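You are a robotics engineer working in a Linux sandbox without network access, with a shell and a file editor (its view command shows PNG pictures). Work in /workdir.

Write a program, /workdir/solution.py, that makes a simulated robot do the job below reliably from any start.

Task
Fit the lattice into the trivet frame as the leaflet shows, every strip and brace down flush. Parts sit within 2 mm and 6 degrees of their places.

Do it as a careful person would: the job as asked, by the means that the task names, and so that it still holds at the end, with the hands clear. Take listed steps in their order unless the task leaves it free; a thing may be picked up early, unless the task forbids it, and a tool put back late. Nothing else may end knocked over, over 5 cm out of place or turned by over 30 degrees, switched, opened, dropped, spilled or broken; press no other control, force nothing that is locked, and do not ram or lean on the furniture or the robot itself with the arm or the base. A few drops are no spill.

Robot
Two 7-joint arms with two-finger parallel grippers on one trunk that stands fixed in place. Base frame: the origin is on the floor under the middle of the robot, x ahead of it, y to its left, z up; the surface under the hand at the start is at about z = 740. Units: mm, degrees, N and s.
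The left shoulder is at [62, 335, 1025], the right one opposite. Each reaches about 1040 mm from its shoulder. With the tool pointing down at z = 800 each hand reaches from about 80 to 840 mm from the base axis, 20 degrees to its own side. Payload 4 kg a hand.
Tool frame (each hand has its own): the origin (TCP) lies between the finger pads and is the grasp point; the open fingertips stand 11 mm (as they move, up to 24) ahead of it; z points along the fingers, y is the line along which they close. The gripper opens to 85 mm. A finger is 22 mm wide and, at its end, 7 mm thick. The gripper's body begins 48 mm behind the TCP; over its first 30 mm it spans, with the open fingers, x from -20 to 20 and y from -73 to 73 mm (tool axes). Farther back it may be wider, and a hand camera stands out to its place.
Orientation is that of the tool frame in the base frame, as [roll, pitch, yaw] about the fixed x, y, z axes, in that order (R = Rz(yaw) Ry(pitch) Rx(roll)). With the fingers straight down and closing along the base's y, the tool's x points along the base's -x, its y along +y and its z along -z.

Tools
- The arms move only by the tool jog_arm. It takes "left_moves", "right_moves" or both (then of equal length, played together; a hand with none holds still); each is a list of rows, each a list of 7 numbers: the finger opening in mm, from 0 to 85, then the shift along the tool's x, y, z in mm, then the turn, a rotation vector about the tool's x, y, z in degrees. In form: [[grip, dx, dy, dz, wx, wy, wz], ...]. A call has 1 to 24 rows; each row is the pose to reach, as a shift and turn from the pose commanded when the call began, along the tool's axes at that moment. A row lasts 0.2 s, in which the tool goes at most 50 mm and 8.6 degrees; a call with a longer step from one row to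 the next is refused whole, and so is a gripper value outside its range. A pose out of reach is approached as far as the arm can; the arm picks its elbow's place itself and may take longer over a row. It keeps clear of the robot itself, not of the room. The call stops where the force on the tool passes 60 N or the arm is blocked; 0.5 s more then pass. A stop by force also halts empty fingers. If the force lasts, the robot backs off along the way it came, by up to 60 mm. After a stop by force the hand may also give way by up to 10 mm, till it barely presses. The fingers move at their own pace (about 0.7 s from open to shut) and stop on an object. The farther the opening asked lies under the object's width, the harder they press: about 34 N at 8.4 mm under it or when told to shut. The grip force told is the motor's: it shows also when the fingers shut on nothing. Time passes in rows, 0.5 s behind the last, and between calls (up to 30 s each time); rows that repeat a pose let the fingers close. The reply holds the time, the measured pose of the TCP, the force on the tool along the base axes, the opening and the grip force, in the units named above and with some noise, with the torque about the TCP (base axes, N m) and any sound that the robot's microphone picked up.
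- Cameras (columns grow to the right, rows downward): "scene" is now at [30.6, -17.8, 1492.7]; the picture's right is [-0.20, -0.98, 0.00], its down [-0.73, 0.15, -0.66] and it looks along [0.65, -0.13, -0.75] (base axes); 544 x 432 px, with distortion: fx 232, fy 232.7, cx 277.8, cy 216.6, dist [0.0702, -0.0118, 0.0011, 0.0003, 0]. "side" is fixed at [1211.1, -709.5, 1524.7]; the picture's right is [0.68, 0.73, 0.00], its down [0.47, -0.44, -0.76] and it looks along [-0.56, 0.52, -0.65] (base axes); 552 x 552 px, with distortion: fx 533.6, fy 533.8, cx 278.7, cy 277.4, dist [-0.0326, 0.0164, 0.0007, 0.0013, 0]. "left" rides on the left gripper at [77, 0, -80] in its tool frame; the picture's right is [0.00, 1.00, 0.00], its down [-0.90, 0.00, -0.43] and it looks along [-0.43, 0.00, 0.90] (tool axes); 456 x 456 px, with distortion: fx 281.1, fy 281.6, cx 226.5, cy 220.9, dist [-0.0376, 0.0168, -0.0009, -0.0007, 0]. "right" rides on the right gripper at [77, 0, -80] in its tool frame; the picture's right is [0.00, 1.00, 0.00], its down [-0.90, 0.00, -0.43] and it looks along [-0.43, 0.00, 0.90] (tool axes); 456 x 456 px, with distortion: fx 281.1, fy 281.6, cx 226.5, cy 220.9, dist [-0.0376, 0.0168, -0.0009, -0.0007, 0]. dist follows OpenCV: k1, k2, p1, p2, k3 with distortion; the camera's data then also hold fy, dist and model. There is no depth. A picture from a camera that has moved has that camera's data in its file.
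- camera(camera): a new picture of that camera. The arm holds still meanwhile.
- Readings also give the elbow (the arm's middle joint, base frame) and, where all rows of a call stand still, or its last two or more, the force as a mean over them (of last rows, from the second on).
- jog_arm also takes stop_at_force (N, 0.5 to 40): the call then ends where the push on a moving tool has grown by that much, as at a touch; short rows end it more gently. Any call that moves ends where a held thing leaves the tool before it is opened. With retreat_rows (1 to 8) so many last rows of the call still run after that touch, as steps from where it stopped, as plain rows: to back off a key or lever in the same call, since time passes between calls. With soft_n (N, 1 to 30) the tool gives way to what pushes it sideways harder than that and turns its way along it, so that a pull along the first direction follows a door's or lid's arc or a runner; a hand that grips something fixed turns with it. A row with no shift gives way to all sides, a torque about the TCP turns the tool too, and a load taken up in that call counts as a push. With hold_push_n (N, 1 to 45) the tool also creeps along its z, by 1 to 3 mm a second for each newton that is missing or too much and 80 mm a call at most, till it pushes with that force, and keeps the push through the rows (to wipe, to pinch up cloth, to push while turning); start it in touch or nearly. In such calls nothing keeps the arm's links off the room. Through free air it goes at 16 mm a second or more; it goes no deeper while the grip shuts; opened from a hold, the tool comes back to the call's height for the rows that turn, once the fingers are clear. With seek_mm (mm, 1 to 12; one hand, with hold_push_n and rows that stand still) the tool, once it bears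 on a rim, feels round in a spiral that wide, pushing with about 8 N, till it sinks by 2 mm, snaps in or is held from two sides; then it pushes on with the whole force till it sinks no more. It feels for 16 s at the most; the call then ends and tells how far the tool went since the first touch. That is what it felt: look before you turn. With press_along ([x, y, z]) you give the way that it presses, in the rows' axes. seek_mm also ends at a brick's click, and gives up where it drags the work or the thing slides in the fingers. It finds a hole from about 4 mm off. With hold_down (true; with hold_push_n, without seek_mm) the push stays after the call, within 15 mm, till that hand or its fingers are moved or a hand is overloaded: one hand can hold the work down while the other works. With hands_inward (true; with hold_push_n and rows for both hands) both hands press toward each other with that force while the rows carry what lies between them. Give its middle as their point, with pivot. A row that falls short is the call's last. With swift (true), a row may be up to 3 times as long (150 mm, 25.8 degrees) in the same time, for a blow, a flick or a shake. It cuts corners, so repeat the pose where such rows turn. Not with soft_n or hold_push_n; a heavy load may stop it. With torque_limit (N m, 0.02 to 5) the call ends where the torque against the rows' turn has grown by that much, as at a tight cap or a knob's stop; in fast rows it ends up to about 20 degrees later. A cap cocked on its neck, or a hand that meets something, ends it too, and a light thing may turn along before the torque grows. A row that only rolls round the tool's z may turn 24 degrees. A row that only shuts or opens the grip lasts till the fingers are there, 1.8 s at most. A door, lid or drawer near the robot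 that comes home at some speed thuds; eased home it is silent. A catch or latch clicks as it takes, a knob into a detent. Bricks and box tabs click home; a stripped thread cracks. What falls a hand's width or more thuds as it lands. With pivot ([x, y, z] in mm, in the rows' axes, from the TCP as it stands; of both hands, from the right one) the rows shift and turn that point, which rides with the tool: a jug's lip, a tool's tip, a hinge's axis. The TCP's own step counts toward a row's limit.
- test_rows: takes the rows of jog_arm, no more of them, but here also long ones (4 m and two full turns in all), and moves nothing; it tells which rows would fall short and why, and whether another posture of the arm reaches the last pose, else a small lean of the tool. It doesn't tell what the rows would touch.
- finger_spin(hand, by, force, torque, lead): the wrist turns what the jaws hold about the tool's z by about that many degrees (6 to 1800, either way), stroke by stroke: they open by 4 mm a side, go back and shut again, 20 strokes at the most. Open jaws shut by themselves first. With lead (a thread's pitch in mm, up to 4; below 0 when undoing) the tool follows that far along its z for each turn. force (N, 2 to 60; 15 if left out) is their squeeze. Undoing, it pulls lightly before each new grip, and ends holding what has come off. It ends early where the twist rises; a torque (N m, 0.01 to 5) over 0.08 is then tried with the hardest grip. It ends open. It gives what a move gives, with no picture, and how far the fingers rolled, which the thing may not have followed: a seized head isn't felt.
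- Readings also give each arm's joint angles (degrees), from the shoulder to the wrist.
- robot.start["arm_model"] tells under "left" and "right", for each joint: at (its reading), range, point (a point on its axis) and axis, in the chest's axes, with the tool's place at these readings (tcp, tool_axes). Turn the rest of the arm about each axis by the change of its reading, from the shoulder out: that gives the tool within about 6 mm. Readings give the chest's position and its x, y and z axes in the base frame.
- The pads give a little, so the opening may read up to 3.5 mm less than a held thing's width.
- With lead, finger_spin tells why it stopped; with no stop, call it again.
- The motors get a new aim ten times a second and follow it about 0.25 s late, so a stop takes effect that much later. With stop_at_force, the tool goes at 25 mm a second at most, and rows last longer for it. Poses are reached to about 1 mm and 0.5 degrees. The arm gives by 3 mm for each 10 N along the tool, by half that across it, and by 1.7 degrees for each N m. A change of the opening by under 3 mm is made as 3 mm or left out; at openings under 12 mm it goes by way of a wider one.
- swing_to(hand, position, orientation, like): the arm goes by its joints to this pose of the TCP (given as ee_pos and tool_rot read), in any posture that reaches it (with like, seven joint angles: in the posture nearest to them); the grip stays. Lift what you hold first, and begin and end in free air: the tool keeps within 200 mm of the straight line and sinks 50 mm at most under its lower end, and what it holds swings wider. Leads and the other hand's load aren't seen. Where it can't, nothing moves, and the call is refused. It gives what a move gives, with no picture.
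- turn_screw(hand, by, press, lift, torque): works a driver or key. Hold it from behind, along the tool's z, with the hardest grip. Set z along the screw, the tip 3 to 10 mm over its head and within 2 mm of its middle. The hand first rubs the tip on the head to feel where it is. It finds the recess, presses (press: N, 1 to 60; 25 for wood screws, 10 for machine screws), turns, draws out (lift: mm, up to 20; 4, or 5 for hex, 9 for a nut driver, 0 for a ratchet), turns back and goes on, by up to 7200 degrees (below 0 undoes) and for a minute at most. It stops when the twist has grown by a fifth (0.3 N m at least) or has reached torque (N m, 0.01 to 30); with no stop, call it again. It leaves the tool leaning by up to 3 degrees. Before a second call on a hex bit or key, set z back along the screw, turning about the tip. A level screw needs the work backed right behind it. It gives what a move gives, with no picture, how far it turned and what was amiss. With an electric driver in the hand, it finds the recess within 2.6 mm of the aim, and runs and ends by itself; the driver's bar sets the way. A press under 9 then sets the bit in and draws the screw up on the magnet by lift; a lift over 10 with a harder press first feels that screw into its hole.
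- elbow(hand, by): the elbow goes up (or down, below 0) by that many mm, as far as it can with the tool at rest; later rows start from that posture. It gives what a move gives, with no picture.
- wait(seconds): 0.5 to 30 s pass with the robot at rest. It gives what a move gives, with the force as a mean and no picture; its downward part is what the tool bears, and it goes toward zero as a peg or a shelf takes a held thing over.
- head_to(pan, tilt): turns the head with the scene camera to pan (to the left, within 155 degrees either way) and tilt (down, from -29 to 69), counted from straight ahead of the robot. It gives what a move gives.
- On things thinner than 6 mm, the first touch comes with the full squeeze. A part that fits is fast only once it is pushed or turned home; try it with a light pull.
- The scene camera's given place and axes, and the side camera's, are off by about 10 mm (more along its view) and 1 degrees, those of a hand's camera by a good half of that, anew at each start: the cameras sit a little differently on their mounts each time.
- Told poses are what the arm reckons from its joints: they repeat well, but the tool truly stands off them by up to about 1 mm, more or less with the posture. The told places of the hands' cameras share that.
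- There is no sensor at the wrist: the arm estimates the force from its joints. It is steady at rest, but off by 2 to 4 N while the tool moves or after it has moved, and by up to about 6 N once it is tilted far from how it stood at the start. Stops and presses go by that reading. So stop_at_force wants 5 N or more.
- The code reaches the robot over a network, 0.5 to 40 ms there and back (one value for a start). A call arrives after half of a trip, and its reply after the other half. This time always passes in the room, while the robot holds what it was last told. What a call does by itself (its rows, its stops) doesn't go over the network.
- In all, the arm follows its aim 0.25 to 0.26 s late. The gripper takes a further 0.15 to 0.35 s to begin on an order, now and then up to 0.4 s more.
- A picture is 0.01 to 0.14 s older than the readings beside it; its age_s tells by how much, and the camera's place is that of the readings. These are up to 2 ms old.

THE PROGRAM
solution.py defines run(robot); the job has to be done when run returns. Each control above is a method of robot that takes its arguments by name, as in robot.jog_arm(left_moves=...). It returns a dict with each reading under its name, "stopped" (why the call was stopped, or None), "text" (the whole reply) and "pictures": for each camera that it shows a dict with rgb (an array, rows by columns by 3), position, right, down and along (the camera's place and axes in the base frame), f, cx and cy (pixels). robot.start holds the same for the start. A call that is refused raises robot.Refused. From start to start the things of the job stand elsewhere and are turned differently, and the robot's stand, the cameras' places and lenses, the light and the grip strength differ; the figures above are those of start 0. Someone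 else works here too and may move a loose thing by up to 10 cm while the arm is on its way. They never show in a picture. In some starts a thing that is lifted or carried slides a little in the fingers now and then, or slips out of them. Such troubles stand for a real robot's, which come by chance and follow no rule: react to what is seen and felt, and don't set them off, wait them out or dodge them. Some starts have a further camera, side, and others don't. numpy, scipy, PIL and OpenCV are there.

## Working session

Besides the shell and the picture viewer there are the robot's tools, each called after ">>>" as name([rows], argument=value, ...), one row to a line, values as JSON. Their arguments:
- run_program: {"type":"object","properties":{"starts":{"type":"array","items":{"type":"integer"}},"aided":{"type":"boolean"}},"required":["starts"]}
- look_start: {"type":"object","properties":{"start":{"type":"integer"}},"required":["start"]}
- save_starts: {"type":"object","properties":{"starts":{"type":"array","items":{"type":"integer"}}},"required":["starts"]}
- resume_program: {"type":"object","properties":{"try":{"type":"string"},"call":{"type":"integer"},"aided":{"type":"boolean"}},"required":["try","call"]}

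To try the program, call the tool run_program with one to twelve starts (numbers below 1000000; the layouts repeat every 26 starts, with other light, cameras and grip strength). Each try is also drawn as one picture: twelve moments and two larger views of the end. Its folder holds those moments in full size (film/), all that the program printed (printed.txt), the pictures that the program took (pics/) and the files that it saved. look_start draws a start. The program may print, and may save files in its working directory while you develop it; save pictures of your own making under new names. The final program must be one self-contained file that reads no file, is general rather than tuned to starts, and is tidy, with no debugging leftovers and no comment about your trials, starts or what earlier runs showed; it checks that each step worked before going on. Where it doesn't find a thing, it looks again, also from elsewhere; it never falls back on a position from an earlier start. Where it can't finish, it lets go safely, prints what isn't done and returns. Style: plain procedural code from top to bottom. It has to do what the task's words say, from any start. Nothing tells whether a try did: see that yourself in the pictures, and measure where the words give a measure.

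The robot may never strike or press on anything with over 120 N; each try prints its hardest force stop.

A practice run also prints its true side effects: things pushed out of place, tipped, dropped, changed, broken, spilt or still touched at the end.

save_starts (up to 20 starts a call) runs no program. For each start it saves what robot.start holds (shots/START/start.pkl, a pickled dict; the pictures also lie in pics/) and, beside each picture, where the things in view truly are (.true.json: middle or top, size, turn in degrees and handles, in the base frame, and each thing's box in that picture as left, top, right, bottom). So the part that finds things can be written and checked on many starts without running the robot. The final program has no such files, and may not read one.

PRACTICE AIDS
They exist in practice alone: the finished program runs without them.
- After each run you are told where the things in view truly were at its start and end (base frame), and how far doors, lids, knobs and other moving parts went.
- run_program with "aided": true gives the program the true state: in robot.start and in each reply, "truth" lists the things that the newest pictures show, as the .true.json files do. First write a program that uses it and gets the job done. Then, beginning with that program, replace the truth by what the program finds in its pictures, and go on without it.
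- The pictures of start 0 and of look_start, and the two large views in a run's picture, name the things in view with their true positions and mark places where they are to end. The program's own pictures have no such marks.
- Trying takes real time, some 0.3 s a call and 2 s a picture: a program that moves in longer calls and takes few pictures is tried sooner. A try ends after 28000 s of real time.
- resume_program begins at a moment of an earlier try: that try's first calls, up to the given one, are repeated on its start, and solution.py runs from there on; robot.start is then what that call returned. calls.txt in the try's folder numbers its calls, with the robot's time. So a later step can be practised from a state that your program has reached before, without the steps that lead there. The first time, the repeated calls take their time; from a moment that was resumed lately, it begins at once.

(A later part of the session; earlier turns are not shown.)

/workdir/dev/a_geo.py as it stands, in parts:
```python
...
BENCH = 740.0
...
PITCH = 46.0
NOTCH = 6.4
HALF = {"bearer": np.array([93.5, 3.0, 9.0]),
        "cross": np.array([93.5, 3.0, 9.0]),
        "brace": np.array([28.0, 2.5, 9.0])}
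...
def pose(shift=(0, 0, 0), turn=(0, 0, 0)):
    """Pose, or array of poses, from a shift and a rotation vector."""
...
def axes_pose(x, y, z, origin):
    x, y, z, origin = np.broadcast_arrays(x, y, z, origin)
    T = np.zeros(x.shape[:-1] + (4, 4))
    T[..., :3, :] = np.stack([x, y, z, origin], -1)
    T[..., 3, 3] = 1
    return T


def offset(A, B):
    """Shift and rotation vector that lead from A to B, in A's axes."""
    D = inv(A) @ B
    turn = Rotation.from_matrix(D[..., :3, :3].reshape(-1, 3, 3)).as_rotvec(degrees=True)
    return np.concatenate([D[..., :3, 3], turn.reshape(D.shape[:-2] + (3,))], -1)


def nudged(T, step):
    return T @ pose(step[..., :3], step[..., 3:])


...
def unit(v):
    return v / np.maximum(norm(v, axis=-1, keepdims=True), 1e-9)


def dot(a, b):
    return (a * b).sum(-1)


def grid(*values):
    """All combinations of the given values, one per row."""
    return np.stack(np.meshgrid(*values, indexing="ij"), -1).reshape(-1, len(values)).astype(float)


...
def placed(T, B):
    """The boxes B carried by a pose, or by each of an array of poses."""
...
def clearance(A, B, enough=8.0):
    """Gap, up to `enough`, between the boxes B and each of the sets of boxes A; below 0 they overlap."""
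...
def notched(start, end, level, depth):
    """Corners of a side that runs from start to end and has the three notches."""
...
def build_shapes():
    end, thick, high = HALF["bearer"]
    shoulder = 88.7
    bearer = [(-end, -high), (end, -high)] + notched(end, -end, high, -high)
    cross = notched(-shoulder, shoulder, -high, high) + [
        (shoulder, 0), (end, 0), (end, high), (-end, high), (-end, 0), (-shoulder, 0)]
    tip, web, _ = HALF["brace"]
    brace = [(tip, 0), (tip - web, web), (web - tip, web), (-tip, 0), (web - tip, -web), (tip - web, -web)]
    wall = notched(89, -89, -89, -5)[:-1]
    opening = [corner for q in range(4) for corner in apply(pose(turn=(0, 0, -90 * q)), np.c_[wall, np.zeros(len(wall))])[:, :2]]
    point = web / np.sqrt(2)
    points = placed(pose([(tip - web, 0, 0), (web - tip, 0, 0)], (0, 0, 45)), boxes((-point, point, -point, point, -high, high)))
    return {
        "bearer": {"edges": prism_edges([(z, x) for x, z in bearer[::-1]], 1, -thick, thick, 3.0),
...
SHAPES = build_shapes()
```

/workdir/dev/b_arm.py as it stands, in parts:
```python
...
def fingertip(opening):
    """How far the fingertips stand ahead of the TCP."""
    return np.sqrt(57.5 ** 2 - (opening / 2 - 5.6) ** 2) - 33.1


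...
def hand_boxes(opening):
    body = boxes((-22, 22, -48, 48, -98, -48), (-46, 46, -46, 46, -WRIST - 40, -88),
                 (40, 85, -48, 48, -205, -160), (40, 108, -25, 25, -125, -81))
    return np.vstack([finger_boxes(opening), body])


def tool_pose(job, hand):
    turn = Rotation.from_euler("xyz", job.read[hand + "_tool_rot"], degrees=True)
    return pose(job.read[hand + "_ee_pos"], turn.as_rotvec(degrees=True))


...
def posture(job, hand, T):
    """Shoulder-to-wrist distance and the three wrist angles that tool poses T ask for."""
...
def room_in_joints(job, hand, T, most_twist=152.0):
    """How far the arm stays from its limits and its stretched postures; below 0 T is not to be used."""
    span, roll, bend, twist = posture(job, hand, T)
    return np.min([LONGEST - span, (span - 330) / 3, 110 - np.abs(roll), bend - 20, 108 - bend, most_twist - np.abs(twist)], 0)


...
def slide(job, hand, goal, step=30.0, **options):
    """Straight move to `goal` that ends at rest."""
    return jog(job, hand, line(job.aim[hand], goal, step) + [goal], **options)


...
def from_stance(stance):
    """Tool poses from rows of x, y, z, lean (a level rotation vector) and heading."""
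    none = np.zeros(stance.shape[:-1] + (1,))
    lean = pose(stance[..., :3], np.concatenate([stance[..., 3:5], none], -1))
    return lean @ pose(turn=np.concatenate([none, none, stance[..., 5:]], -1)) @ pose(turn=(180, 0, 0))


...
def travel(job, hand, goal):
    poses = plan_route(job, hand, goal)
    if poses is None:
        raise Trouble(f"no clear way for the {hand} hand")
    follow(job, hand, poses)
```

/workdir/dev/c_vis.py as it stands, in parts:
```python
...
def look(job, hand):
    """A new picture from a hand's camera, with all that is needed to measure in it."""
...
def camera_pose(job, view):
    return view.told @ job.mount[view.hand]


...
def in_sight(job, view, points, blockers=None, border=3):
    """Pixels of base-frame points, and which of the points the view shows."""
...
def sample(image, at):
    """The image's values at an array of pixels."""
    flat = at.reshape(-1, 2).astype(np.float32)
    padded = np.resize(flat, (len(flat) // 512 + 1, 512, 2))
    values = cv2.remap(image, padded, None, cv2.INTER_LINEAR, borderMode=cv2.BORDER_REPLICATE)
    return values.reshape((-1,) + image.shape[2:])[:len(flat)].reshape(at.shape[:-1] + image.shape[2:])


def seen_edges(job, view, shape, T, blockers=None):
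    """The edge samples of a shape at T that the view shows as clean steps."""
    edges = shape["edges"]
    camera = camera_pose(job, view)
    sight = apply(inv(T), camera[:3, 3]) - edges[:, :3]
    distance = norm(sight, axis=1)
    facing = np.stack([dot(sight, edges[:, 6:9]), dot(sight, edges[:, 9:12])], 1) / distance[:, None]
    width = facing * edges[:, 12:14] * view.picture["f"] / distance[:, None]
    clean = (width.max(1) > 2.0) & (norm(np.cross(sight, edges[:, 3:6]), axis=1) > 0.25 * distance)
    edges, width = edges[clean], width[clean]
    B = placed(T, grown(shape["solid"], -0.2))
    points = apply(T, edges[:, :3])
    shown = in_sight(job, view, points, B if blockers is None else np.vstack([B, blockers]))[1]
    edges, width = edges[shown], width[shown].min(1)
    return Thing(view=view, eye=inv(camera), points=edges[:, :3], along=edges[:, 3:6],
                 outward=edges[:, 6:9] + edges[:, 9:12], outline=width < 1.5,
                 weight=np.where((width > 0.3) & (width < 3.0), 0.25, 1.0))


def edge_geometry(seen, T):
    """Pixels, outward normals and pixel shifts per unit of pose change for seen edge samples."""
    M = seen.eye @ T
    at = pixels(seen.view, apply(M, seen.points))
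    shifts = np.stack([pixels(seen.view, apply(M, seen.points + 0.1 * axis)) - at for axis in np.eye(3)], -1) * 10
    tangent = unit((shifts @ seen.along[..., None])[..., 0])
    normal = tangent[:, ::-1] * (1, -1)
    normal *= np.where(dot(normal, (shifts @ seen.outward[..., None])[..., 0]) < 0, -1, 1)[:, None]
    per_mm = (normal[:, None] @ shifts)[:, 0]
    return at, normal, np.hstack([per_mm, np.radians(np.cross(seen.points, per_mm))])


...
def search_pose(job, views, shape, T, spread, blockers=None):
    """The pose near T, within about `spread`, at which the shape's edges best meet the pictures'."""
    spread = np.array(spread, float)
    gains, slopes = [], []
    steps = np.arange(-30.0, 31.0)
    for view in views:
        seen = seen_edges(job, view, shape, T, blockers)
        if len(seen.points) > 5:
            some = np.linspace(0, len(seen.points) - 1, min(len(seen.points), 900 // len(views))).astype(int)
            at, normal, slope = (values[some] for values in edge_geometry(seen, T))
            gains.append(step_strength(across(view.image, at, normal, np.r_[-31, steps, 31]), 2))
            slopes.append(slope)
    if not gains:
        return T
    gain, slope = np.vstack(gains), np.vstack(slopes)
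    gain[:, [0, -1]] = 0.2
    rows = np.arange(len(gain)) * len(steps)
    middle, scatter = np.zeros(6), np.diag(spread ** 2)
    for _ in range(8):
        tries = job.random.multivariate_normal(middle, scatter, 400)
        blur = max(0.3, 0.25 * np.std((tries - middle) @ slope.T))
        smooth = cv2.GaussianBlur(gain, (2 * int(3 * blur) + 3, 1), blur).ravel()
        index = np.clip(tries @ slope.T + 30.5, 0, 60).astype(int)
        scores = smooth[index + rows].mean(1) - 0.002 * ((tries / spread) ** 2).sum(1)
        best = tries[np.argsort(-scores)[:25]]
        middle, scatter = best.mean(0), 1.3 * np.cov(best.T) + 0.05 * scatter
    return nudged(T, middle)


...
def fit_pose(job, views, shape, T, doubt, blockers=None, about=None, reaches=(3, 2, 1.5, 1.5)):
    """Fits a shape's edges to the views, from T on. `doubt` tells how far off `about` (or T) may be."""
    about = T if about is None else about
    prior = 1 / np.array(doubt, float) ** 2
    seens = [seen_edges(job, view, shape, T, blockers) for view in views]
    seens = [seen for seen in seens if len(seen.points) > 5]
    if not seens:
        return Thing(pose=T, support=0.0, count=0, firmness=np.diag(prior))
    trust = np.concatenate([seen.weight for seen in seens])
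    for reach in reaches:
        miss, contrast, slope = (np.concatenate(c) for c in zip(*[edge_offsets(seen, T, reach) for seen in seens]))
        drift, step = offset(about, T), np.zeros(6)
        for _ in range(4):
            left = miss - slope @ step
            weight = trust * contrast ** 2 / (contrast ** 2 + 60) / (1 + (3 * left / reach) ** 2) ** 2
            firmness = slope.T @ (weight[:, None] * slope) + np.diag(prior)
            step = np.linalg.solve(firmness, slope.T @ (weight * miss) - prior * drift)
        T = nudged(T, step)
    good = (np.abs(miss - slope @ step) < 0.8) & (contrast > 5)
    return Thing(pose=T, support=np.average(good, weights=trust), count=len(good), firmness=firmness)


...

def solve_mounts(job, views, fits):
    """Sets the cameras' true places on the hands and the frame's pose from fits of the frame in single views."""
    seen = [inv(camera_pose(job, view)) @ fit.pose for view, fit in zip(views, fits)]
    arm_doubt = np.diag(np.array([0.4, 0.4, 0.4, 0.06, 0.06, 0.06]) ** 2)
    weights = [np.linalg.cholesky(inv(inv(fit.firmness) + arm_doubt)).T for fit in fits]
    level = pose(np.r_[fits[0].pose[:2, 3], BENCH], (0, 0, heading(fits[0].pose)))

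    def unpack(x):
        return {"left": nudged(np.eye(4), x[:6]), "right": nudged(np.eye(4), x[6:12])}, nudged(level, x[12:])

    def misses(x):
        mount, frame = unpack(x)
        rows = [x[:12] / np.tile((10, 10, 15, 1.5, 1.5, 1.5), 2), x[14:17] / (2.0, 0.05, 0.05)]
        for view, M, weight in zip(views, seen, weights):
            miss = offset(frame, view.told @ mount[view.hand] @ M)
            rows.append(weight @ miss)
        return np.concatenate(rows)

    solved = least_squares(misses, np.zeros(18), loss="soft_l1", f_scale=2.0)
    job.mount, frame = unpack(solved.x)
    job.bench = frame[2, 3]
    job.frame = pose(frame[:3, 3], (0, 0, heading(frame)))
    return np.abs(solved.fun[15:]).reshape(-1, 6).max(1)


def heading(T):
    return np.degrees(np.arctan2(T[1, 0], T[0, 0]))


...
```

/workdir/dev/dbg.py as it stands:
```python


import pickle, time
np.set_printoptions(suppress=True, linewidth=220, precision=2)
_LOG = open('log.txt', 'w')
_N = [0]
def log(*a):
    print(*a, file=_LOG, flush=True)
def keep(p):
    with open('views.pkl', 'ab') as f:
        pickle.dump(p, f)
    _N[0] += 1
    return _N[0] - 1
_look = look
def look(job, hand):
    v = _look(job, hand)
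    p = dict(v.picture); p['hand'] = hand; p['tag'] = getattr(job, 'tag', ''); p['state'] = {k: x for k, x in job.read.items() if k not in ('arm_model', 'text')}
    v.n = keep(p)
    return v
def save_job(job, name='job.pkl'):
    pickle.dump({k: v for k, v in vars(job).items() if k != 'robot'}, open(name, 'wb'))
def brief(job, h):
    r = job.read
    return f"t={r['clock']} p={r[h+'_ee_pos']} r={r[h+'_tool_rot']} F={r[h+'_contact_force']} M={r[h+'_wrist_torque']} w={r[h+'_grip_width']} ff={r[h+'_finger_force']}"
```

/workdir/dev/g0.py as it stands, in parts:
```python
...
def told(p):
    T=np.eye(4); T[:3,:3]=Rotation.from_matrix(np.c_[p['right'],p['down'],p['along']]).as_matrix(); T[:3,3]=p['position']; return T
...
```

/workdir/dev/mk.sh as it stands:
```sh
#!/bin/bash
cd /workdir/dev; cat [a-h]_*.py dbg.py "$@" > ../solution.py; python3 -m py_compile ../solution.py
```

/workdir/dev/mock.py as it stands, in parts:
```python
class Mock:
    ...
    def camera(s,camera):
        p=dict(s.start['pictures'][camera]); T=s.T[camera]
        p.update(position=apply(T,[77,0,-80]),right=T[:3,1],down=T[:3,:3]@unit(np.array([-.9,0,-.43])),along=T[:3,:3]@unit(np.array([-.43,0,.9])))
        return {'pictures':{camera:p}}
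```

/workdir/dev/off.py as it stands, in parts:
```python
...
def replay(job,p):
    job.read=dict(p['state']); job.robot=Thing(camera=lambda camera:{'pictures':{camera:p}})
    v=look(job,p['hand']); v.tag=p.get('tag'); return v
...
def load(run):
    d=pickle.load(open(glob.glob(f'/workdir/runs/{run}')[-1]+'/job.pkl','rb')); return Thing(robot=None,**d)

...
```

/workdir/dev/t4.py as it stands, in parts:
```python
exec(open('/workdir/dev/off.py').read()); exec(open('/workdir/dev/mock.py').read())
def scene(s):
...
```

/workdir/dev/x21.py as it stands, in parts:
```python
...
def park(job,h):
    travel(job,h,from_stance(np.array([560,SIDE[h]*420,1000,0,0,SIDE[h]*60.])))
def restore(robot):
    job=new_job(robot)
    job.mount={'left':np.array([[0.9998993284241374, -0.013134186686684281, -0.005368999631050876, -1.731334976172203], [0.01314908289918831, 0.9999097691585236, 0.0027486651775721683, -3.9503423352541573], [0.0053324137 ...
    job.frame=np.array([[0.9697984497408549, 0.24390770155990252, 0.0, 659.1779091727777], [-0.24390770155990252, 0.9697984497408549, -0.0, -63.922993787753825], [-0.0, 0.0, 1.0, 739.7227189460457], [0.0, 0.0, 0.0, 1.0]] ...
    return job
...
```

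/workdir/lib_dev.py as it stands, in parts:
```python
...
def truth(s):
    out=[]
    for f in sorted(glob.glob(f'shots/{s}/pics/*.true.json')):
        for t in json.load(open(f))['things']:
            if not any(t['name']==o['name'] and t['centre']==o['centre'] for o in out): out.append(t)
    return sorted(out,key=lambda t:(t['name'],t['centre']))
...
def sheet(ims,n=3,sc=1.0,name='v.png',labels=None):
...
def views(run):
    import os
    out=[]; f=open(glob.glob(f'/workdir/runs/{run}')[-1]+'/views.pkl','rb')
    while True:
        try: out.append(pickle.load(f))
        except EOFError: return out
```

```bash
cd /workdir && cat > dev/x5.py <<'EOF'
def tool(z,y,p):
    z=unit(np.array(z,float)); y=unit(np.array(y,float)); return axes_pose(np.cross(y,z),y,z,np.array(p,float))
def run(robot):
    job=restore(robot)
    h='left'
    for w in (0,18,56):
        job.opening[h]=w
        T=from_stance(np.array([700,100,800,0,0,0.])); 
        T[:3,3]=(620,420,800) if 0 else (800,60,800)
        T=from_stance(np.array([760,130,800,0,8,0.])) if 0 else from_stance(np.array([700,110,800,0,0,0.]))
        T[:2,3]=(600,480)
        travel(job,h,T); log('free',brief(job,h))
        g=T.copy(); g[2,3]=740+fingertip(w)+5; slide(job,h,g,10); log('near',brief(job,h))
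        for k in range(12):
            g[2,3]-=1; slide(job,h,g,10); r=job.read
            log(w,'aim tip',round(g[2,3]-fingertip(w),1),'tip',round(r[h+'_ee_pos'][2]-fingertip(w),1),r[h+'_contact_force'],r[h+'_grip_width'])
            if abs(r[h+'_contact_force'][2])>10: break
        slide(job,h,T)
    P=np.array([640,-20,900.])
    for name,zA,zB,yB in (('90',(0,-1,-1),(0,1,-1),(0,1,1)),('180',(0,-1,0),(0,1,0),(0,0,1))):
        job.opening['left']=56; job.opening['right']=20
        As=[tool(zA,(s,0,0),P)@pose((0,0,-fingertip(56)+5)) for s in (1,-1)]
        Bs=[tool(zB,s*np.array(yB),P)@pose((0,0,-fingertip(20)+3)) for s in (1,-1)]
        log(name,[np.array(posture(job,'left',A)) for A in As],[np.array(posture(job,'right',B)) for B in Bs])
        ok=[(min(room_in_joints(job,'left',A),room_in_joints(job,'right',B)),i,j) for i,A in enumerate(As) for j,B in enumerate(Bs) if clearance(placed(A,hand_boxes(56))[None],placed(B,hand_boxes(20)))[0]>0]
        log(ok); _,i,j=max(ok); A,B=As[i],Bs[j]
        try:
            travel(job,'left',A); travel(job,'right',B@pose((0,0,-110)))
            for d in (70,40,20,10,0):
                st=slide(job,'right',B@pose((0,0,-d)),10); log(d,st,offset(B@pose((0,0,-d)),tool_pose(job,'right')),offset(A,tool_pose(job,'left')),job.read['right_contact_force'])
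            log(job.read['text']); look(job,'left'); look(job,'right'); robot.camera(camera='scene')
            slide(job,'right',B@pose((0,0,-110))); park(job,'right')
        except Trouble as e: log(e, job.read['text'])
EOF
dev/mk.sh x21.py x5.py; python3 -c "
import lib_dev
for t in lib_dev.truth(21): print({k:v for k,v in t.items() if k!='box'})"
```

```text
{'name': 'bearer strip', 'centre': [667.0, -345.0, 760.0], 'size': [187.0, 6.0, 18.0], 'yaw': 90.0, 'tilt': 0, 'foot_top_z': [751.0, 769.0]}
{'name': 'bearer strip', 'centre': [711.0, -345.0, 760.0], 'size': [187.0, 6.0, 18.0], 'yaw': 90.0, 'tilt': 0, 'foot_top_z': [751.0, 769.0]}
{'name': 'bearer strip', 'centre': [755.0, -345.0, 760.0], 'size': [187.0, 6.0, 18.0], 'yaw': 90.0, 'tilt': 0, 'foot_top_z': [751.0, 769.0]}
{'name': 'cherry brace', 'centre': [528.0, 267.0, 742.0], 'size': [56.0, 5.0, 18.0], 'yaw': 108.0, 'tilt': 90, 'foot_top_z': [740.0, 745.0]}
{'name': 'cherry brace', 'centre': [542.0, 136.0, 742.0], 'size': [56.0, 5.0, 18.0], 'yaw': -76.0, 'tilt': 90, 'foot_top_z': [740.0, 745.0]}
{'name': 'cherry brace', 'centre': [606.0, 182.0, 760.0], 'size': [56.0, 5.0, 18.0], 'yaw': 55.0, 'tilt': 0, 'foot_top_z': [751.0, 769.0]}
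{'name': 'cherry brace', 'centre': [638.0, 289.0, 749.0], 'size': [56.0, 5.0, 18.0], 'yaw': -15.0, 'tilt': 0, 'foot_top_z': [740.0, 758.0]}
{'name': 'cherry brace', 'centre': [655.0, 221.0, 760.0], 'size': [56.0, 5.0, 18.0], 'yaw': -90.0, 'tilt': 0, 'foot_top_z': [751.0, 769.0]}
{'name': 'cherry brace', 'centre': [708.0, 275.0, 760.0], 'size': [56.0, 5.0, 18.0], 'yaw': 77.0, 'tilt': 0, 'foot_top_z': [751.0, 769.0]}
{'name': 'cherry brace', 'centre': [738.0, 188.0, 760.0], 'size': [56.0, 5.0, 18.0], 'yaw': -24.0, 'tilt': 0, 'foot_top_z': [751.0, 769.0]}
{'name': 'cherry brace', 'centre': [764.0, 259.0, 760.0], 'size': [56.0, 5.0, 18.0], 'yaw': 162.0, 'tilt': 0, 'foot_top_z': [751.0, 769.0]}
{'name': 'cross strip', 'centre': [535.0, -345.0, 760.0], 'size': [187.0, 6.0, 18.0], 'yaw': 90.0, 'tilt': 0, 'foot_top_z': [751.0, 769.0]}
{'name': 'cross strip', 'centre': [579.0, -345.0, 760.0], 'size': [187.0, 6.0, 18.0], 'yaw': 90.0, 'tilt': 0, 'foot_top_z': [751.0, 769.0]}
{'name': 'cross strip', 'centre': [623.0, -345.0, 760.0], 'size': [187.0, 6.0, 18.0], 'yaw': 90.0, 'tilt': 0, 'foot_top_z': [751.0, 769.0]}
{'name': 'trivet frame', 'centre': [659.0, -64.0, 754.0], 'size': [206.0, 206.0, 28.0], 'yaw': 76.0, 'tilt': 0, 'foot_top_z': [740.0, 768.0]}
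{'name': 'trivet leaflet', 'centre': [388.0, -69.0, 873.0], 'size': [420.0, 193.0, 265.0], 'yaw': 91.0, 'tilt': 0, 'foot_top_z': [740.0, 1005.0]}
```

>>> resume_program(try="008_start21", call=58)

```text
start 21: the program crashed; ended at 122 s after 16 calls; force stops 0; side effects: none; picture: runs/015_start21/film.png
truly, at the start (base frame, mm): trivet frame middle [659.0, -64.0, 754.0], turned 76.0 degrees; bearer strip middle [755.0, -345.0, 760.0], turned 90.0 degrees; cross strip middle [623.0, -345.0, 760.0], turned 90.0 degrees; bearer strip middle [711.0, -345.0, 760.0], turned 90.0 degrees; cross strip middle [579.0, -345.0, 760.0], turned 90.0 degrees; bearer strip middle [667.0, -345.0, 760.0], turned 90.0 degrees; cross strip middle [535.0, -345.0, 760.0], turned 90.0 degrees; cherry brace middle [708.0, 275.0, 760.0], turned 77.0 degrees; cherry brace middle [738.0, 188.0, 760.0], turned -24.0 degrees; cherry brace middle [655.0, 221.0, 760.0], turned -90.0 degrees; cherry brace middle [528.0, 267.0, 742.0], turned 108.0 degrees; cherry brace middle [764.0, 259.0, 760.0], turned 162.0 degrees; cherry brace middle [638.0, 289.0, 749.0], turned -15.0 degrees; cherry brace middle [606.0, 182.0, 760.0], turned 55.0 degrees; cherry brace middle [542.0, 136.0, 742.0], turned -76.0 degrees; trivet leaflet middle [388.0, -69.0, 873.0], turned 91.0 degrees
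truly, at the end (base frame, mm): trivet frame middle [659.0, -64.0, 754.0], turned 76.0 degrees; bearer strip middle [755.0, -345.0, 760.0], turned 90.0 degrees; cross strip middle [623.0, -345.0, 760.0], turned 90.0 degrees; bearer strip middle [711.0, -345.0, 760.0], turned 90.0 degrees; cross strip middle [579.0, -345.0, 760.0], turned 90.0 degrees; bearer strip middle [667.0, -345.0, 760.0], turned 90.0 degrees; cross strip middle [535.0, -345.0, 760.0], turned 90.0 degrees; cherry brace middle [708.0, 275.0, 760.0], turned 77.0 degrees; cherry brace middle [738.0, 188.0, 760.0], turned -24.0 degrees; cherry brace middle [655.0, 221.0, 760.0], turned -90.0 degrees; cherry brace middle [528.0, 267.0, 742.0], turned 108.0 degrees; cherry brace middle [764.0, 259.0, 760.0], turned 162.0 degrees; cherry brace middle [638.0, 289.0, 749.0], turned -15.0 degrees; cherry brace middle [606.0, 182.0, 760.0], turned 55.0 degrees; cherry brace middle [542.0, 136.0, 742.0], turned -76.0 degrees; blue cloth middle [377.0, 358.0, 759.0], its own corners [[423.0, 311.0, 741.0], [466.0, 382.0, 759.0], [284.0, 401.0, 741.0], [287.0, 257.0, 741.0]], 27% lying open
Traceback (most recent call last):
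  File "solution.py", line 948, in run
    travel(job,h,T); log('free',brief(job,h))
    ~~~~~~^^^^^^^^^
  File "solution.py", line 456, in travel
    follow(job, hand, poses)
    ~~~~~~^^^^^^^^^^^^^^^^^^
  File "solution.py", line 448, in follow
    raise Trouble(f"the {hand} hand did not arrive: {stopped}")
<run_path>.Trouble: the left hand did not arrive: None
```

```bash
cd /workdir && cat runs/015_start21/log.txt; tail -4 runs/015_start21/calls.txt | cut -c1-900
```

```text
free t=106.9 p=[599.9, 479.5, 800.1] r=[179.9, 0.1, 0.1] F=[0.2, -0.6, 2.6] M=[0.12, 0.15, -0.04] w=0.0 ff=33.8
near t=108.4 p=[599.5, 479.8, 769.1] r=[179.9, 0.1, 0.2] F=[1.0, 1.1, 1.5] M=[-0.11, 0.21, 0.31] w=0.0 ff=33.5
0 aim tip 744.0 tip 745.2 [0.9, 1.1, 1.6] 0.0
0 aim tip 743.0 tip 745.2 [1.0, 1.1, 1.5] 0.0
0 aim tip 742.0 tip 745.2 [1.0, 1.1, 1.6] 0.0
0 aim tip 741.0 tip 745.2 [0.9, 1.1, 1.5] 0.0
0 aim tip 740.0 tip 745.2 [0.8, 1.1, 1.5] 0.0
0 aim tip 739.0 tip 745.2 [0.8, 1.0, 1.6] 0.0
0 aim tip 738.0 tip 745.2 [0.9, 1.0, 1.5] 0.0
0 aim tip 737.0 tip 745.2 [0.9, 1.2, 1.5] 0.0
0 aim tip 736.0 tip 745.2 [0.9, 1.0, 1.5] 0.0
0 aim tip 735.0 tip 745.2 [0.9, 1.1, 1.5] 0.0
0 aim tip 734.0 tip 745.2 [1.0, 1.0, 1.5] 0.0
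0 aim tip 733.0 tip 745.2 [0.9, 1.0, 1.5] 0.0
71 118.4 s jog_arm
72 119.3 s jog_arm
73 120.5 s jog_arm
74 121.8 s jog_arm
```

```bash
cd /workdir && sed -i 's/g\[2,3\]-=1; slide/g=raised(g,-1); slide/' dev/x5.py && dev/mk.sh x21.py x5.py
```

```text
(no output)
```

>>> resume_program(try="008_start21", call=58)

```text
start 21: the program ran to its end; ended at 186 s after 64 calls; force stops 0; side effects: none; picture: runs/016_start21/film.png
truly, at the start (base frame, mm): trivet frame middle [659.0, -64.0, 754.0], turned 76.0 degrees; bearer strip middle [755.0, -345.0, 760.0], turned 90.0 degrees; cross strip middle [623.0, -345.0, 760.0], turned 90.0 degrees; bearer strip middle [711.0, -345.0, 760.0], turned 90.0 degrees; cross strip middle [579.0, -345.0, 760.0], turned 90.0 degrees; bearer strip middle [667.0, -345.0, 760.0], turned 90.0 degrees; cross strip middle [535.0, -345.0, 760.0], turned 90.0 degrees; cherry brace middle [708.0, 275.0, 760.0], turned 77.0 degrees; cherry brace middle [738.0, 188.0, 760.0], turned -24.0 degrees; cherry brace middle [655.0, 221.0, 760.0], turned -90.0 degrees; cherry brace middle [528.0, 267.0, 742.0], turned 108.0 degrees; cherry brace middle [764.0, 259.0, 760.0], turned 162.0 degrees; cherry brace middle [638.0, 289.0, 749.0], turned -15.0 degrees; cherry brace middle [606.0, 182.0, 760.0], turned 55.0 degrees; cherry brace middle [542.0, 136.0, 742.0], turned -76.0 degrees; trivet leaflet middle [388.0, -69.0, 873.0], turned 91.0 degrees
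truly, at the end (base frame, mm): trivet frame middle [659.0, -64.0, 754.0], turned 76.0 degrees; bearer strip middle [755.0, -345.0, 760.0], turned 90.0 degrees; cross strip middle [623.0, -345.0, 760.0], turned 90.0 degrees; bearer strip middle [711.0, -345.0, 760.0], turned 90.0 degrees; cross strip middle [579.0, -345.0, 760.0], turned 90.0 degrees; bearer strip middle [667.0, -345.0, 760.0], turned 90.0 degrees; cross strip middle [535.0, -345.0, 760.0], turned 90.0 degrees; cherry brace middle [708.0, 275.0, 760.0], turned 77.0 degrees; cherry brace middle [738.0, 188.0, 760.0], turned -24.0 degrees; cherry brace middle [655.0, 221.0, 760.0], turned -90.0 degrees; cherry brace middle [528.0, 267.0, 742.0], turned 108.0 degrees; cherry brace middle [764.0, 259.0, 760.0], turned 162.0 degrees; cherry brace middle [638.0, 289.0, 749.0], turned -15.0 degrees; cherry brace middle [606.0, 182.0, 760.0], turned 55.0 degrees; cherry brace middle [542.0, 136.0, 742.0], turned -76.0 degrees; brace board middle [661.0, 178.0, 748.0], turned 91.0 degrees
```

```bash
cd /workdir && cut -c1-420 runs/016_start21/log.txt; ls runs/016_start21/pics; python3 -c "
import lib_dev
V=lib_dev.views('016_start21'); lib_dev.sheet([p['rgb'] for p in V],n=4,sc=.8)"
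```

```text
free t=106.9 p=[599.9, 479.5, 800.1] r=[179.9, 0.1, 0.1] F=[0.2, -0.6, 2.6] M=[0.12, 0.15, -0.04] w=0.0 ff=33.8
near t=108.4 p=[599.1, 479.6, 769.0] r=[179.9, 0.2, 0.2] F=[1.1, 1.3, 1.9] M=[-0.09, 0.19, 0.23] w=0.0 ff=33.5
0 aim tip 744.0 tip 744.0 [0.8, 1.5, 1.7] 0.0
0 aim tip 743.0 tip 742.9 [0.0, 1.2, 2.3] 0.0
0 aim tip 742.0 tip 741.8 [-0.1, 1.4, 1.6] 0.0
0 aim tip 741.0 tip 740.8 [0.5, 1.4, 1.6] 0.0
0 aim tip 740.0 tip 739.9 [0.6, 1.4, 1.9] 0.0
0 aim tip 739.0 tip 739.9 [-0.2, 1.2, 4.0] 0.0
0 aim tip 738.0 tip 739.9 [-0.8, 1.0, 5.7] 0.0
0 aim tip 737.0 tip 739.9 [-1.4, 1.0, 7.5] 0.0
0 aim tip 736.0 tip 739.9 [-2.1, 0.7, 9.1] 0.0
0 aim tip 735.0 tip 739.8 [-2.7, 0.7, 10.8] 0.0
free t=120.0 p=[599.3, 479.6, 800.4] r=[179.9, 0.1, 0.2] F=[0.9, -0.1, 1.6] M=[0.13, 0.21, -0.29] w=17.9 ff=0.0
near t=121.5 p=[599.2, 479.7, 768.9] r=[179.9, 0.1, 0.2] F=[0.5, 0.8, 2.4] M=[-0.25, 0.23, 0.18] w=17.9 ff=0.0
18 aim tip 744.0 tip 743.9 [1.0, 1.1, 2.2] 17.9
18 aim tip 743.0 tip 742.8 [0.8, 1.3, 2.1] 17.9
18 aim tip 742.0 tip 741.6 [0.8, 0.8, 2.5] 17.9
18 aim tip 741.0 tip 740.7 [0.7, 0.0, 2.3] 17.9
18 aim tip 740.0 tip 740.2 [0.6, 0.5, 2.6] 17.9
18 aim tip 739.0 tip 740.2 [0.0, 0.3, 4.4] 17.9
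18 aim tip 738.0 tip 740.2 [-0.8, 0.2, 6.1] 17.9
18 aim tip 737.0 tip 740.2 [-1.4, 0.0, 7.8] 17.9
18 aim tip 736.0 tip 740.1 [-2.0, -0.2, 9.4] 17.9
18 aim tip 735.0 tip 740.1 [-2.6, -0.4, 11.1] 17.9
free t=133.2 p=[599.8, 479.8, 799.7] r=[179.9, 0.1, 0.2] F=[-0.1, 0.1, 0.4] M=[-0.1, 0.03, 0.11] w=56.0 ff=0.2
near t=134.8 p=[599.7, 479.7, 764.6] r=[179.9, 0.1, 0.2] F=[-0.4, -0.1, 0.6] M=[0.04, -0.13, 0.17] w=56.0 ff=0.2
56 aim tip 744.0 tip 743.6 [-0.2, 0.0, 0.9] 56.0
56 aim tip 743.0 tip 742.5 [-0.4, -0.4, 1.8] 56.0
56 aim tip 742.0 tip 741.6 [-0.6, -0.1, 1.9] 56.0
56 aim tip 741.0 tip 740.4 [0.0, -0.2, 1.6] 56.0
56 aim tip 740.0 tip 740.0 [-0.2, 0.2, 2.9] 56.0
56 aim tip 739.0 tip 740.0 [-0.8, -0.1, 4.4] 56.0
56 aim tip 738.0 tip 739.9 [-1.6, -0.2, 6.1] 56.0
56 aim tip 737.0 tip 739.9 [-2.2, -0.1, 7.8] 56.0
56 aim tip 736.0 tip 739.9 [-2.9, -0.2, 9.4] 56.3
56 aim tip 735.0 tip 739.9 [-3.3, -0.3, 11.1] 56.3
90 [array([601.54, -30.96,  51.72, -85.44]), array([601.54, -30.96,  51.72,  94.56])] [array([595.02,  30.81,  54.17, 172.44]), array([595.02,  30.81,  54.17,  -7.56])]
[(np.float64(-20.444555757149516), 0, 0), (np.float64(31.71953753287668), 0, 1), (np.float64(-20.444555757149516), 1, 0), (np.float64(31.71953753287668), 1, 1)]
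70 None [-1.1  -0.14  0.58  0.   -0.14 -0.28] [-0.21  0.3  -0.91  0.01  0.2  -0.21] [-2.4, 1.5, -0.8]
40 None [-0.7   0.71  0.28  0.   -0.07 -0.21] [-0.21  0.3  -1.05  0.01  0.2  -0.21] [-1.3, 2.2, 0.5]
20 None [-0.7   0.   -0.21  0.   -0.07 -0.21] [-0.21  0.3  -0.91  0.01  0.2  -0.21] [-0.5, 3.2, 0.4]
10 None [-0.5   0.71  0.4   0.   -0.07 -0.21] [-0.21  0.3  -0.91  0.01  0.2  -0.21] [-0.7, 1.7, -0.3]
0 None [-0.6   0.21  0.09  0.   -0.07 -0.21] [-0.21  0.3  -0.91  0.01  0.2  -0.21] [-1.5, 4.6, 0.8]
clock: 158.3
left_ee_pos: [639.7, -8.7, 911.0]
left_tool_rot: [179.8, -45.2, -89.7]
left_contact_force: [1.0, 0.5, 3.7]
left_wrist_torque: [0.18, 0.13, 0.07]
left_grip_width: 56.0
left_finger_force: 0.0
left_joint angles: [-10.4, 60.4, -49.8, 70.0, -2.5, 47.4, 76.7]
left_elbow: [416.0, 403.1, 1236.9]
right_ee_pos: [639.4, -35.1, 914.8]
right_tool_rot: [-135.0, -0.1, 0.2]
right_contact_force: [-1.5, 4.6, 0.8]
right_wrist_torque: [-0.46, -0.45, -0.04]
right_grip_width: 19.5
right_finger_force: 0.1
right_joint angles: [-12.2, 56.4, -41.7, 71.8, -13.3, 50.7, -3.1]
right_elbow: [399.0, -410.0, 1261.1]
right joints allow a turn about the tool's z of: [200.0, -220.0]
chest position: [0.2, -0.0, 1024.8]
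chest axes: [[1.0, 0.0, 0.0], [0.0, 1.0, 0.0], [0.0, 0.0, 1.0]]
head pan, tilt: [-3.7, 53.9]
180 [array([593.87, -77.12,  75.08, -36.41]), array([593.87, -77.12,  75.08, 143.59])] [array([593.68,  73.36,  77.82, 127.26]), array([593.68,  73.36,  77.82, -52.74])]
[(np.float64(24.73937457101556), 0, 0), (np.float64(30.18426256819339), 0, 1), (np.float64(8.412111095667711), 1, 0), (np.float64(8.412111095667711), 1, 1)]
70 None [-0.7   0.2   0.23 -0.2  -0.1  -0.1 ] [-0.2   0.6  -0.04  0.1   0.2   0.22] [-1.2, 2.2, -0.1]
40 None [-0.8   0.4   0.43 -0.3  -0.1  -0.1 ] [-0.2   0.6  -0.14  0.1   0.21  0.22] [-0.5, 1.7, -0.2]
20 None [-0.8   0.4   0.33 -0.2  -0.1  -0.1 ] [-0.2   0.6  -0.04  0.1   0.2   0.22] [-2.5, 2.3, -0.7]
10 None [-0.6   0.5   0.13 -0.3  -0.1  -0.1 ] [-0.2   0.6  -0.04  0.1   0.21  0.22] [-0.3, 1.6, -1.7]
0 None [-0.6   0.2   0.63 -0.2  -0.1  -0.1 ] [-0.2   0.6  -0.14  0.1   0.2   0.22] [-1.6, 2.3, 0.1]
clock: 180.3
left_ee_pos: [640.6, -5.0, 900.2]
left_tool_rot: [133.0, 89.7, 42.9]
left_contact_force: [-0.5, 1.9, 4.1]
left_wrist_torque: [0.39, 0.09, 0.35]
left_grip_width: 56.0
left_finger_force: 0.1
left_joint angles: [-16.5, 79.5, -39.8, 71.9, -59.8, 62.6, -41.7]
left_elbow: [453.9, 453.9, 1105.0]
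right_ee_pos: [639.4, -40.6, 899.8]
right_tool_rot: [-90.2, -0.1, 0.1]
right_contact_force: [-1.6, 2.3, 0.1]
right_wrist_torque: [0.05, -0.19, 0.05]
right_grip_width: 19.5
right_finger_force: 0.1
right_joint angles: [-28.0, 88.5, -60.2, 72.0, -33.0, 54.6, 34.6]
right_elbow: [427.1, -535.0, 1041.0]
right joints allow a turn about the tool's z of: [230.0, -190.0]
chest position: [0.2, -0.0, 1024.8]
chest axes: [[1.0, 0.0, 0.0], [0.0, 1.0, 0.0], [0.0, 0.0, 1.0]]
head pan, tilt: [-3.7, 53.9]
128_left.json
128_left.png
129_right.json
129_right.png
130_scene.json
130_scene.png
143_left.json
143_left.png
144_right.json
144_right.png
145_scene.json
145_scene.png
```

View /workdir/v.png

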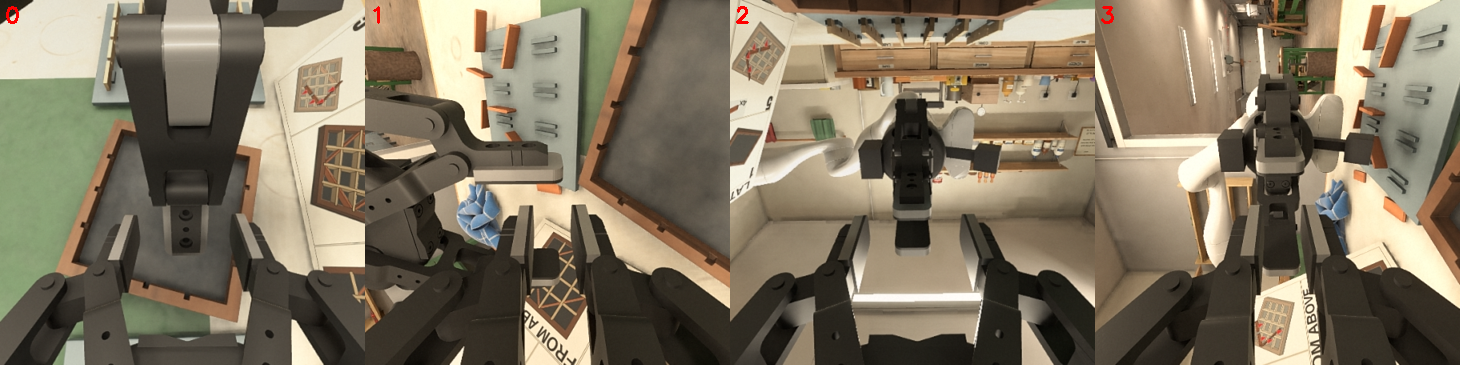

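```bash
cd /workdir && python3 - <<'EOF'
import re
p='dev/c_vis.py'; s=open(p).read()
s=s.replace('''    return Thing(view=view, eye=inv(camera), points=edges[:, :3], along=edges[:, 3:6],
                 outward=edges[:, 6:9] + edges[:, 9:12], outline=width < 1.5,
                 weight=np.where((width > 0.3) & (width < 3.0), 0.25, 1.0))''','''    outward = edges[:, 6:9] + edges[:, 9:12]
    return Thing(view=view, eye=inv(camera), points=edges[:, :3] - EASED * outward, along=edges[:, 3:6],
                 outward=outward, outline=width < 1.5, weight=np.where((width > 0.3) & (width < 3.0), 0.25, 1.0))''')
s=s.replace('''    """Pixels, outward normals and pixel shifts per unit of pose change for seen edge samples."""''','''    """Pixels and outward normals of seen edge samples, and their shifts per unit of pose change and of swelling."""''')
s=s.replace('''np.hstack([per_mm, np.radians(np.cross(seen.points, per_mm))])''','''np.c_[per_mm, np.radians(np.cross(seen.points, per_mm)), dot(per_mm, seen.outward)]''')
s=s.replace("slopes.append(slope)","slopes.append(slope[:, :6])")
s=s.replace('''    prior = 1 / np.array(doubt, float) ** 2
''','''    prior = 1 / np.r_[doubt, 0.15] ** 2
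''').replace("firmness=np.diag(prior))","firmness=np.diag(prior[:6]))")
s=s.replace("drift, step = offset(about, T), np.zeros(6)","drift, step = np.r_[offset(about, T), 0], np.zeros(7)")
s=s.replace("        T = nudged(T, step)\n","        T = nudged(T, step[:6])\n")
s=s.replace("count=len(good), firmness=firmness)","count=len(good), firmness=inv(inv(firmness)[:6, :6]))")
a=s.index("def solve_mounts"); b=s.index("def heading")
s=s[:a]+'''def solve_mounts(job, views, fits):
    """Sets the cameras' true places on the hands and the frame's pose from fits of the frame in single views."""
    seen = [inv(camera_pose(job, view)) @ fit.pose for view, fit in zip(views, fits)]
    arm_doubt = np.diag(np.array([0.4, 0.4, 0.4, 0.06, 0.06, 0.06]) ** 2)
    weights = [np.linalg.cholesky(inv(inv(fit.firmness) + arm_doubt)).T for fit in fits]
    level = pose(np.r_[fits[0].pose[:2, 3], BENCH], (0, 0, heading(fits[0].pose)))

    def unpack(x):
        return {"left": nudged(np.eye(4), x[:6]), "right": nudged(np.eye(4), x[6:12])}, nudged(level, x[12:])

    def misses(x):
        mount, frame = unpack(x)
        rows = [x[:12] / np.tile((10, 10, 15, 1.5, 1.5, 1.5), 2), x[14:17] / (0.5, 0.05, 0.05)]
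        for view, M, weight in zip(views, seen, weights):
            miss = offset(frame, view.told @ mount[view.hand] @ M)
            rows.append(weight @ miss)
        return np.concatenate(rows)

    solved = least_squares(misses, np.zeros(18), loss="soft_l1", f_scale=2.0)
    job.mount, frame = unpack(solved.x)
    job.bench = frame[2, 3]
    job.frame = pose(frame[:3, 3], (0, 0, heading(frame)))
    return np.abs(solved.fun[15:]).reshape(-1, 6).max(1)


'''+s[b:]
open(p,'w').write(s)
p='dev/a_geo.py'; s=open(p).read()
s=s.replace("NOTCH = 6.4\n","NOTCH = 6.4\nEASED = 0.15\n").replace("shoulder = 88.7","shoulder = 88.5")
s=s.replace("notched(end, -end, high, -high)","notched(end, -end, high, -high - 0.25)").replace("notched(-shoulder, shoulder, -high, high) + [\n        (shoulder, 0), (end, 0), (end, high), (-end, high), (-end, 0), (-shoulder, 0)]","notched(-shoulder, shoulder, -high, high + 0.25) + [\n        (shoulder, 0.4), (end, 0.4), (end, high), (-end, high), (-end, 0.4), (-shoulder, 0.4)]")
open(p,'w').write(s)
EOF
cat > dev/t7.py <<'EOF'
exec(open('/workdir/dev/off.py').read())
for s in [int(a) for a in sys.argv[1:]]:
    run=f'014_start{s}'; job=load(run); P=lib_dev.views(run)
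    tr=[t for t in lib_dev.truth(s%26) if t['name']=='trivet frame'][0]
    V=[replay(job,p) for p in P if p['tag']!='survey']
    for it in range(2):
        fits=[fit_pose(job,[v],SHAPES['frame'],search_pose(job,[v],SHAPES['frame'],job.frame,(2,2,2,.3,.3,.5)),(9,9,9,2,2,4)) for v in V]
        ok=[(v,f) for v,f in zip(V,fits) if f.count>250 and f.support>.85]
        m=solve_mounts(job,*zip(*ok))
    print('==',s,tr['centre'],tr['yaw'],job.frame[:3,3],heading(job.frame),m)
    print(np.array([offset(job.frame,f.pose) for v,f in ok if v.tag=='cal']).std(0))
    pickle.dump({k:v for k,v in vars(job).items() if k!='robot'},open(f'runs/{run}/job.pkl','wb'))
EOF
python3 dev/t7.py 26 27 29 40 43 46 51
```

```text
== 26 [755.0, -129.0, 754.0] 167.0 [ 754.55 -129.56  739.97] -12.987680806481059 [0.46 1.28 0.96 1.17 1.19 1.26 2.07 1.28 1.9  0.72 0.7  1.63 1.12]
[0.33 0.47 0.22 0.05 0.05 0.02]
== 27 [780.0, 19.0, 754.0] 7.0 [780.42  18.36 739.97] 7.2339452318312745 [0.87 1.12 0.45 0.46 0.78 1.29 1.37 0.98 0.74 0.57 1.19 0.73 0.57 0.67]
[0.12 0.13 0.29 0.03 0.07 0.01]
== 29 [710.0, -118.0, 754.0] -103.0 [ 710.52 -117.55  740.13] -12.561505163039545 [0.25 0.83 1.08 0.75 0.97 0.58 0.52 2.08 1.32 1.32 0.86 0.67 0.58 0.72]
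[0.13 0.3  0.33 0.06 0.04 0.03]
== 40 [564.0, 7.0, 754.0] -2.0 [563.68   6.69 739.33] -2.1962163735411373 [1.21 0.43 1.17 0.66 0.55 0.95 1.18 0.84 1.48 0.78 0.74 1.88 1.6  1.31 1.38 0.91]
[0.36 0.44 0.11 0.06 0.07 0.04]
== 43 [765.0, -78.0, 754.0] -114.0 [765.41 -77.15 739.63] -24.12380604369774 [1.62 1.03 2.56 0.74 0.79 0.87 1.09 1.33 1.91 1.3  1.26 1.04 0.77 0.76]
[0.41 0.18 0.33 0.08 0.1  0.04]
== 46 [797.0, -33.0, 754.0] -78.0 [796.02 -32.22 739.88] 12.340656956674405 [0.93 0.98 0.82 0.88 1.41 0.68 2.35 2.   2.45 3.15 1.57 1.57 1.   1.94]
[0.83 0.22 0.32 0.07 0.11 0.02]
== 51 [709.0, -91.0, 754.0] 96.0 [709.51 -91.36 739.58] 5.944072200964185 [0.62 0.72 0.46 0.52 0.42 0.47 0.9  0.59 1.01 0.55 0.56 1.   1.41 0.84]
[0.19 0.31 0.16 0.07 0.05 0.01]
```

```bash
cd /workdir && cat > dev/t8.py <<'EOF'
exec(open('/workdir/dev/off.py').read())
s=27; run=f'014_start{s}'; job=load(run); P=lib_dev.views(run)
V=[replay(job,p) for p in P if p['tag']=='survey']
import json
for f in glob.glob('shots/*/pics/*.true.json'):
    for t in json.load(open(f))['things']:
        if 'board' in t['name']: print(f,{k:v for k,v in t.items() if k!='box'})
def ortho(v,c,z,w,h,s=2.5):
    pts=grid(c[0]+np.arange(w/2,-w/2,-1/s),c[1]+np.arange(h/2,-h/2,-1/s),[z]); at,sh=in_sight(job,v,pts)
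    return (sample(v.picture['rgb'],at)*sh[:,None]).reshape(int(w*s),int(h*s),3).astype(np.uint8)
for t in lib_dev.truth(1): print(t['name'],t['centre'],t['yaw'],t['tilt'])
best=lambda c:min(V,key=lambda v:norm(v.told[:2,3]-c))
sheet([ortho(best((660,-210)),(670,-250),756,280,300),ortho(best((660,210)),(670,260),756,280,300)],n=2)
EOF
python3 dev/t8.py | tail -24
```

```text
shots/16/pics/000_side.true.json {'name': 'brace board', 'centre': [660.0, 240.0, 748.0], 'size': [200.0, 210.0, 16.0], 'yaw': 90.0, 'tilt': 0, 'foot_top_z': [740.0, 756.0]}
shots/16/pics/000_scene.true.json {'name': 'brace board', 'centre': [660.0, 240.0, 748.0], 'size': [200.0, 210.0, 16.0], 'yaw': 90.0, 'tilt': 0, 'foot_top_z': [740.0, 756.0]}
shots/16/pics/000_right.true.json {'name': 'brace board', 'centre': [660.0, 240.0, 748.0], 'size': [200.0, 210.0, 16.0], 'yaw': 90.0, 'tilt': 0, 'foot_top_z': [740.0, 756.0]}
shots/16/pics/000_left.true.json {'name': 'brace board', 'centre': [660.0, 240.0, 748.0], 'size': [200.0, 210.0, 16.0], 'yaw': 90.0, 'tilt': 0, 'foot_top_z': [740.0, 756.0]}
shots/1/pics/000_side.true.json {'name': 'brace board', 'centre': [660.0, 290.0, 748.0], 'size': [200.0, 210.0, 16.0], 'yaw': 90.0, 'tilt': 0, 'foot_top_z': [740.0, 756.0]}
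shots/1/pics/000_scene.true.json {'name': 'brace board', 'centre': [660.0, 290.0, 748.0], 'size': [200.0, 210.0, 16.0], 'yaw': 90.0, 'tilt': 0, 'foot_top_z': [740.0, 756.0]}
shots/1/pics/000_right.true.json {'name': 'brace board', 'centre': [660.0, 290.0, 748.0], 'size': [200.0, 210.0, 16.0], 'yaw': 90.0, 'tilt': 0, 'foot_top_z': [740.0, 756.0]}
shots/1/pics/000_left.true.json {'name': 'brace board', 'centre': [660.0, 290.0, 748.0], 'size': [200.0, 210.0, 16.0], 'yaw': 90.0, 'tilt': 0, 'foot_top_z': [740.0, 756.0]}
bearer strip [667.0, -245.0, 760.0] 90.0 0
bearer strip [711.0, -245.0, 760.0] 90.0 0
bearer strip [755.0, -245.0, 760.0] 90.0 0
brace board [660.0, 290.0, 748.0] 90.0 0
cherry brace [542.0, 296.0, 749.0] -92.0 0
cherry brace [585.0, 201.0, 760.0] 23.0 0
cherry brace [634.0, 374.0, 760.0] -26.0 0
cherry brace [635.0, 242.0, 760.0] 90.0 0
cherry brace [687.0, 308.0, 760.0] 152.0 0
cherry brace [693.0, 369.0, 760.0] -75.0 0
cherry brace [756.0, 266.0, 760.0] -42.0 0
cherry brace [776.0, 336.0, 742.0] -91.0 90
cross strip [493.0, -320.0, 752.0] -51.0 96
cross strip [579.0, -245.0, 760.0] 90.0 0
cross strip [623.0, -245.0, 760.0] 90.0 0
trivet frame [780.0, 19.0, 754.0] 7.0 0
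```

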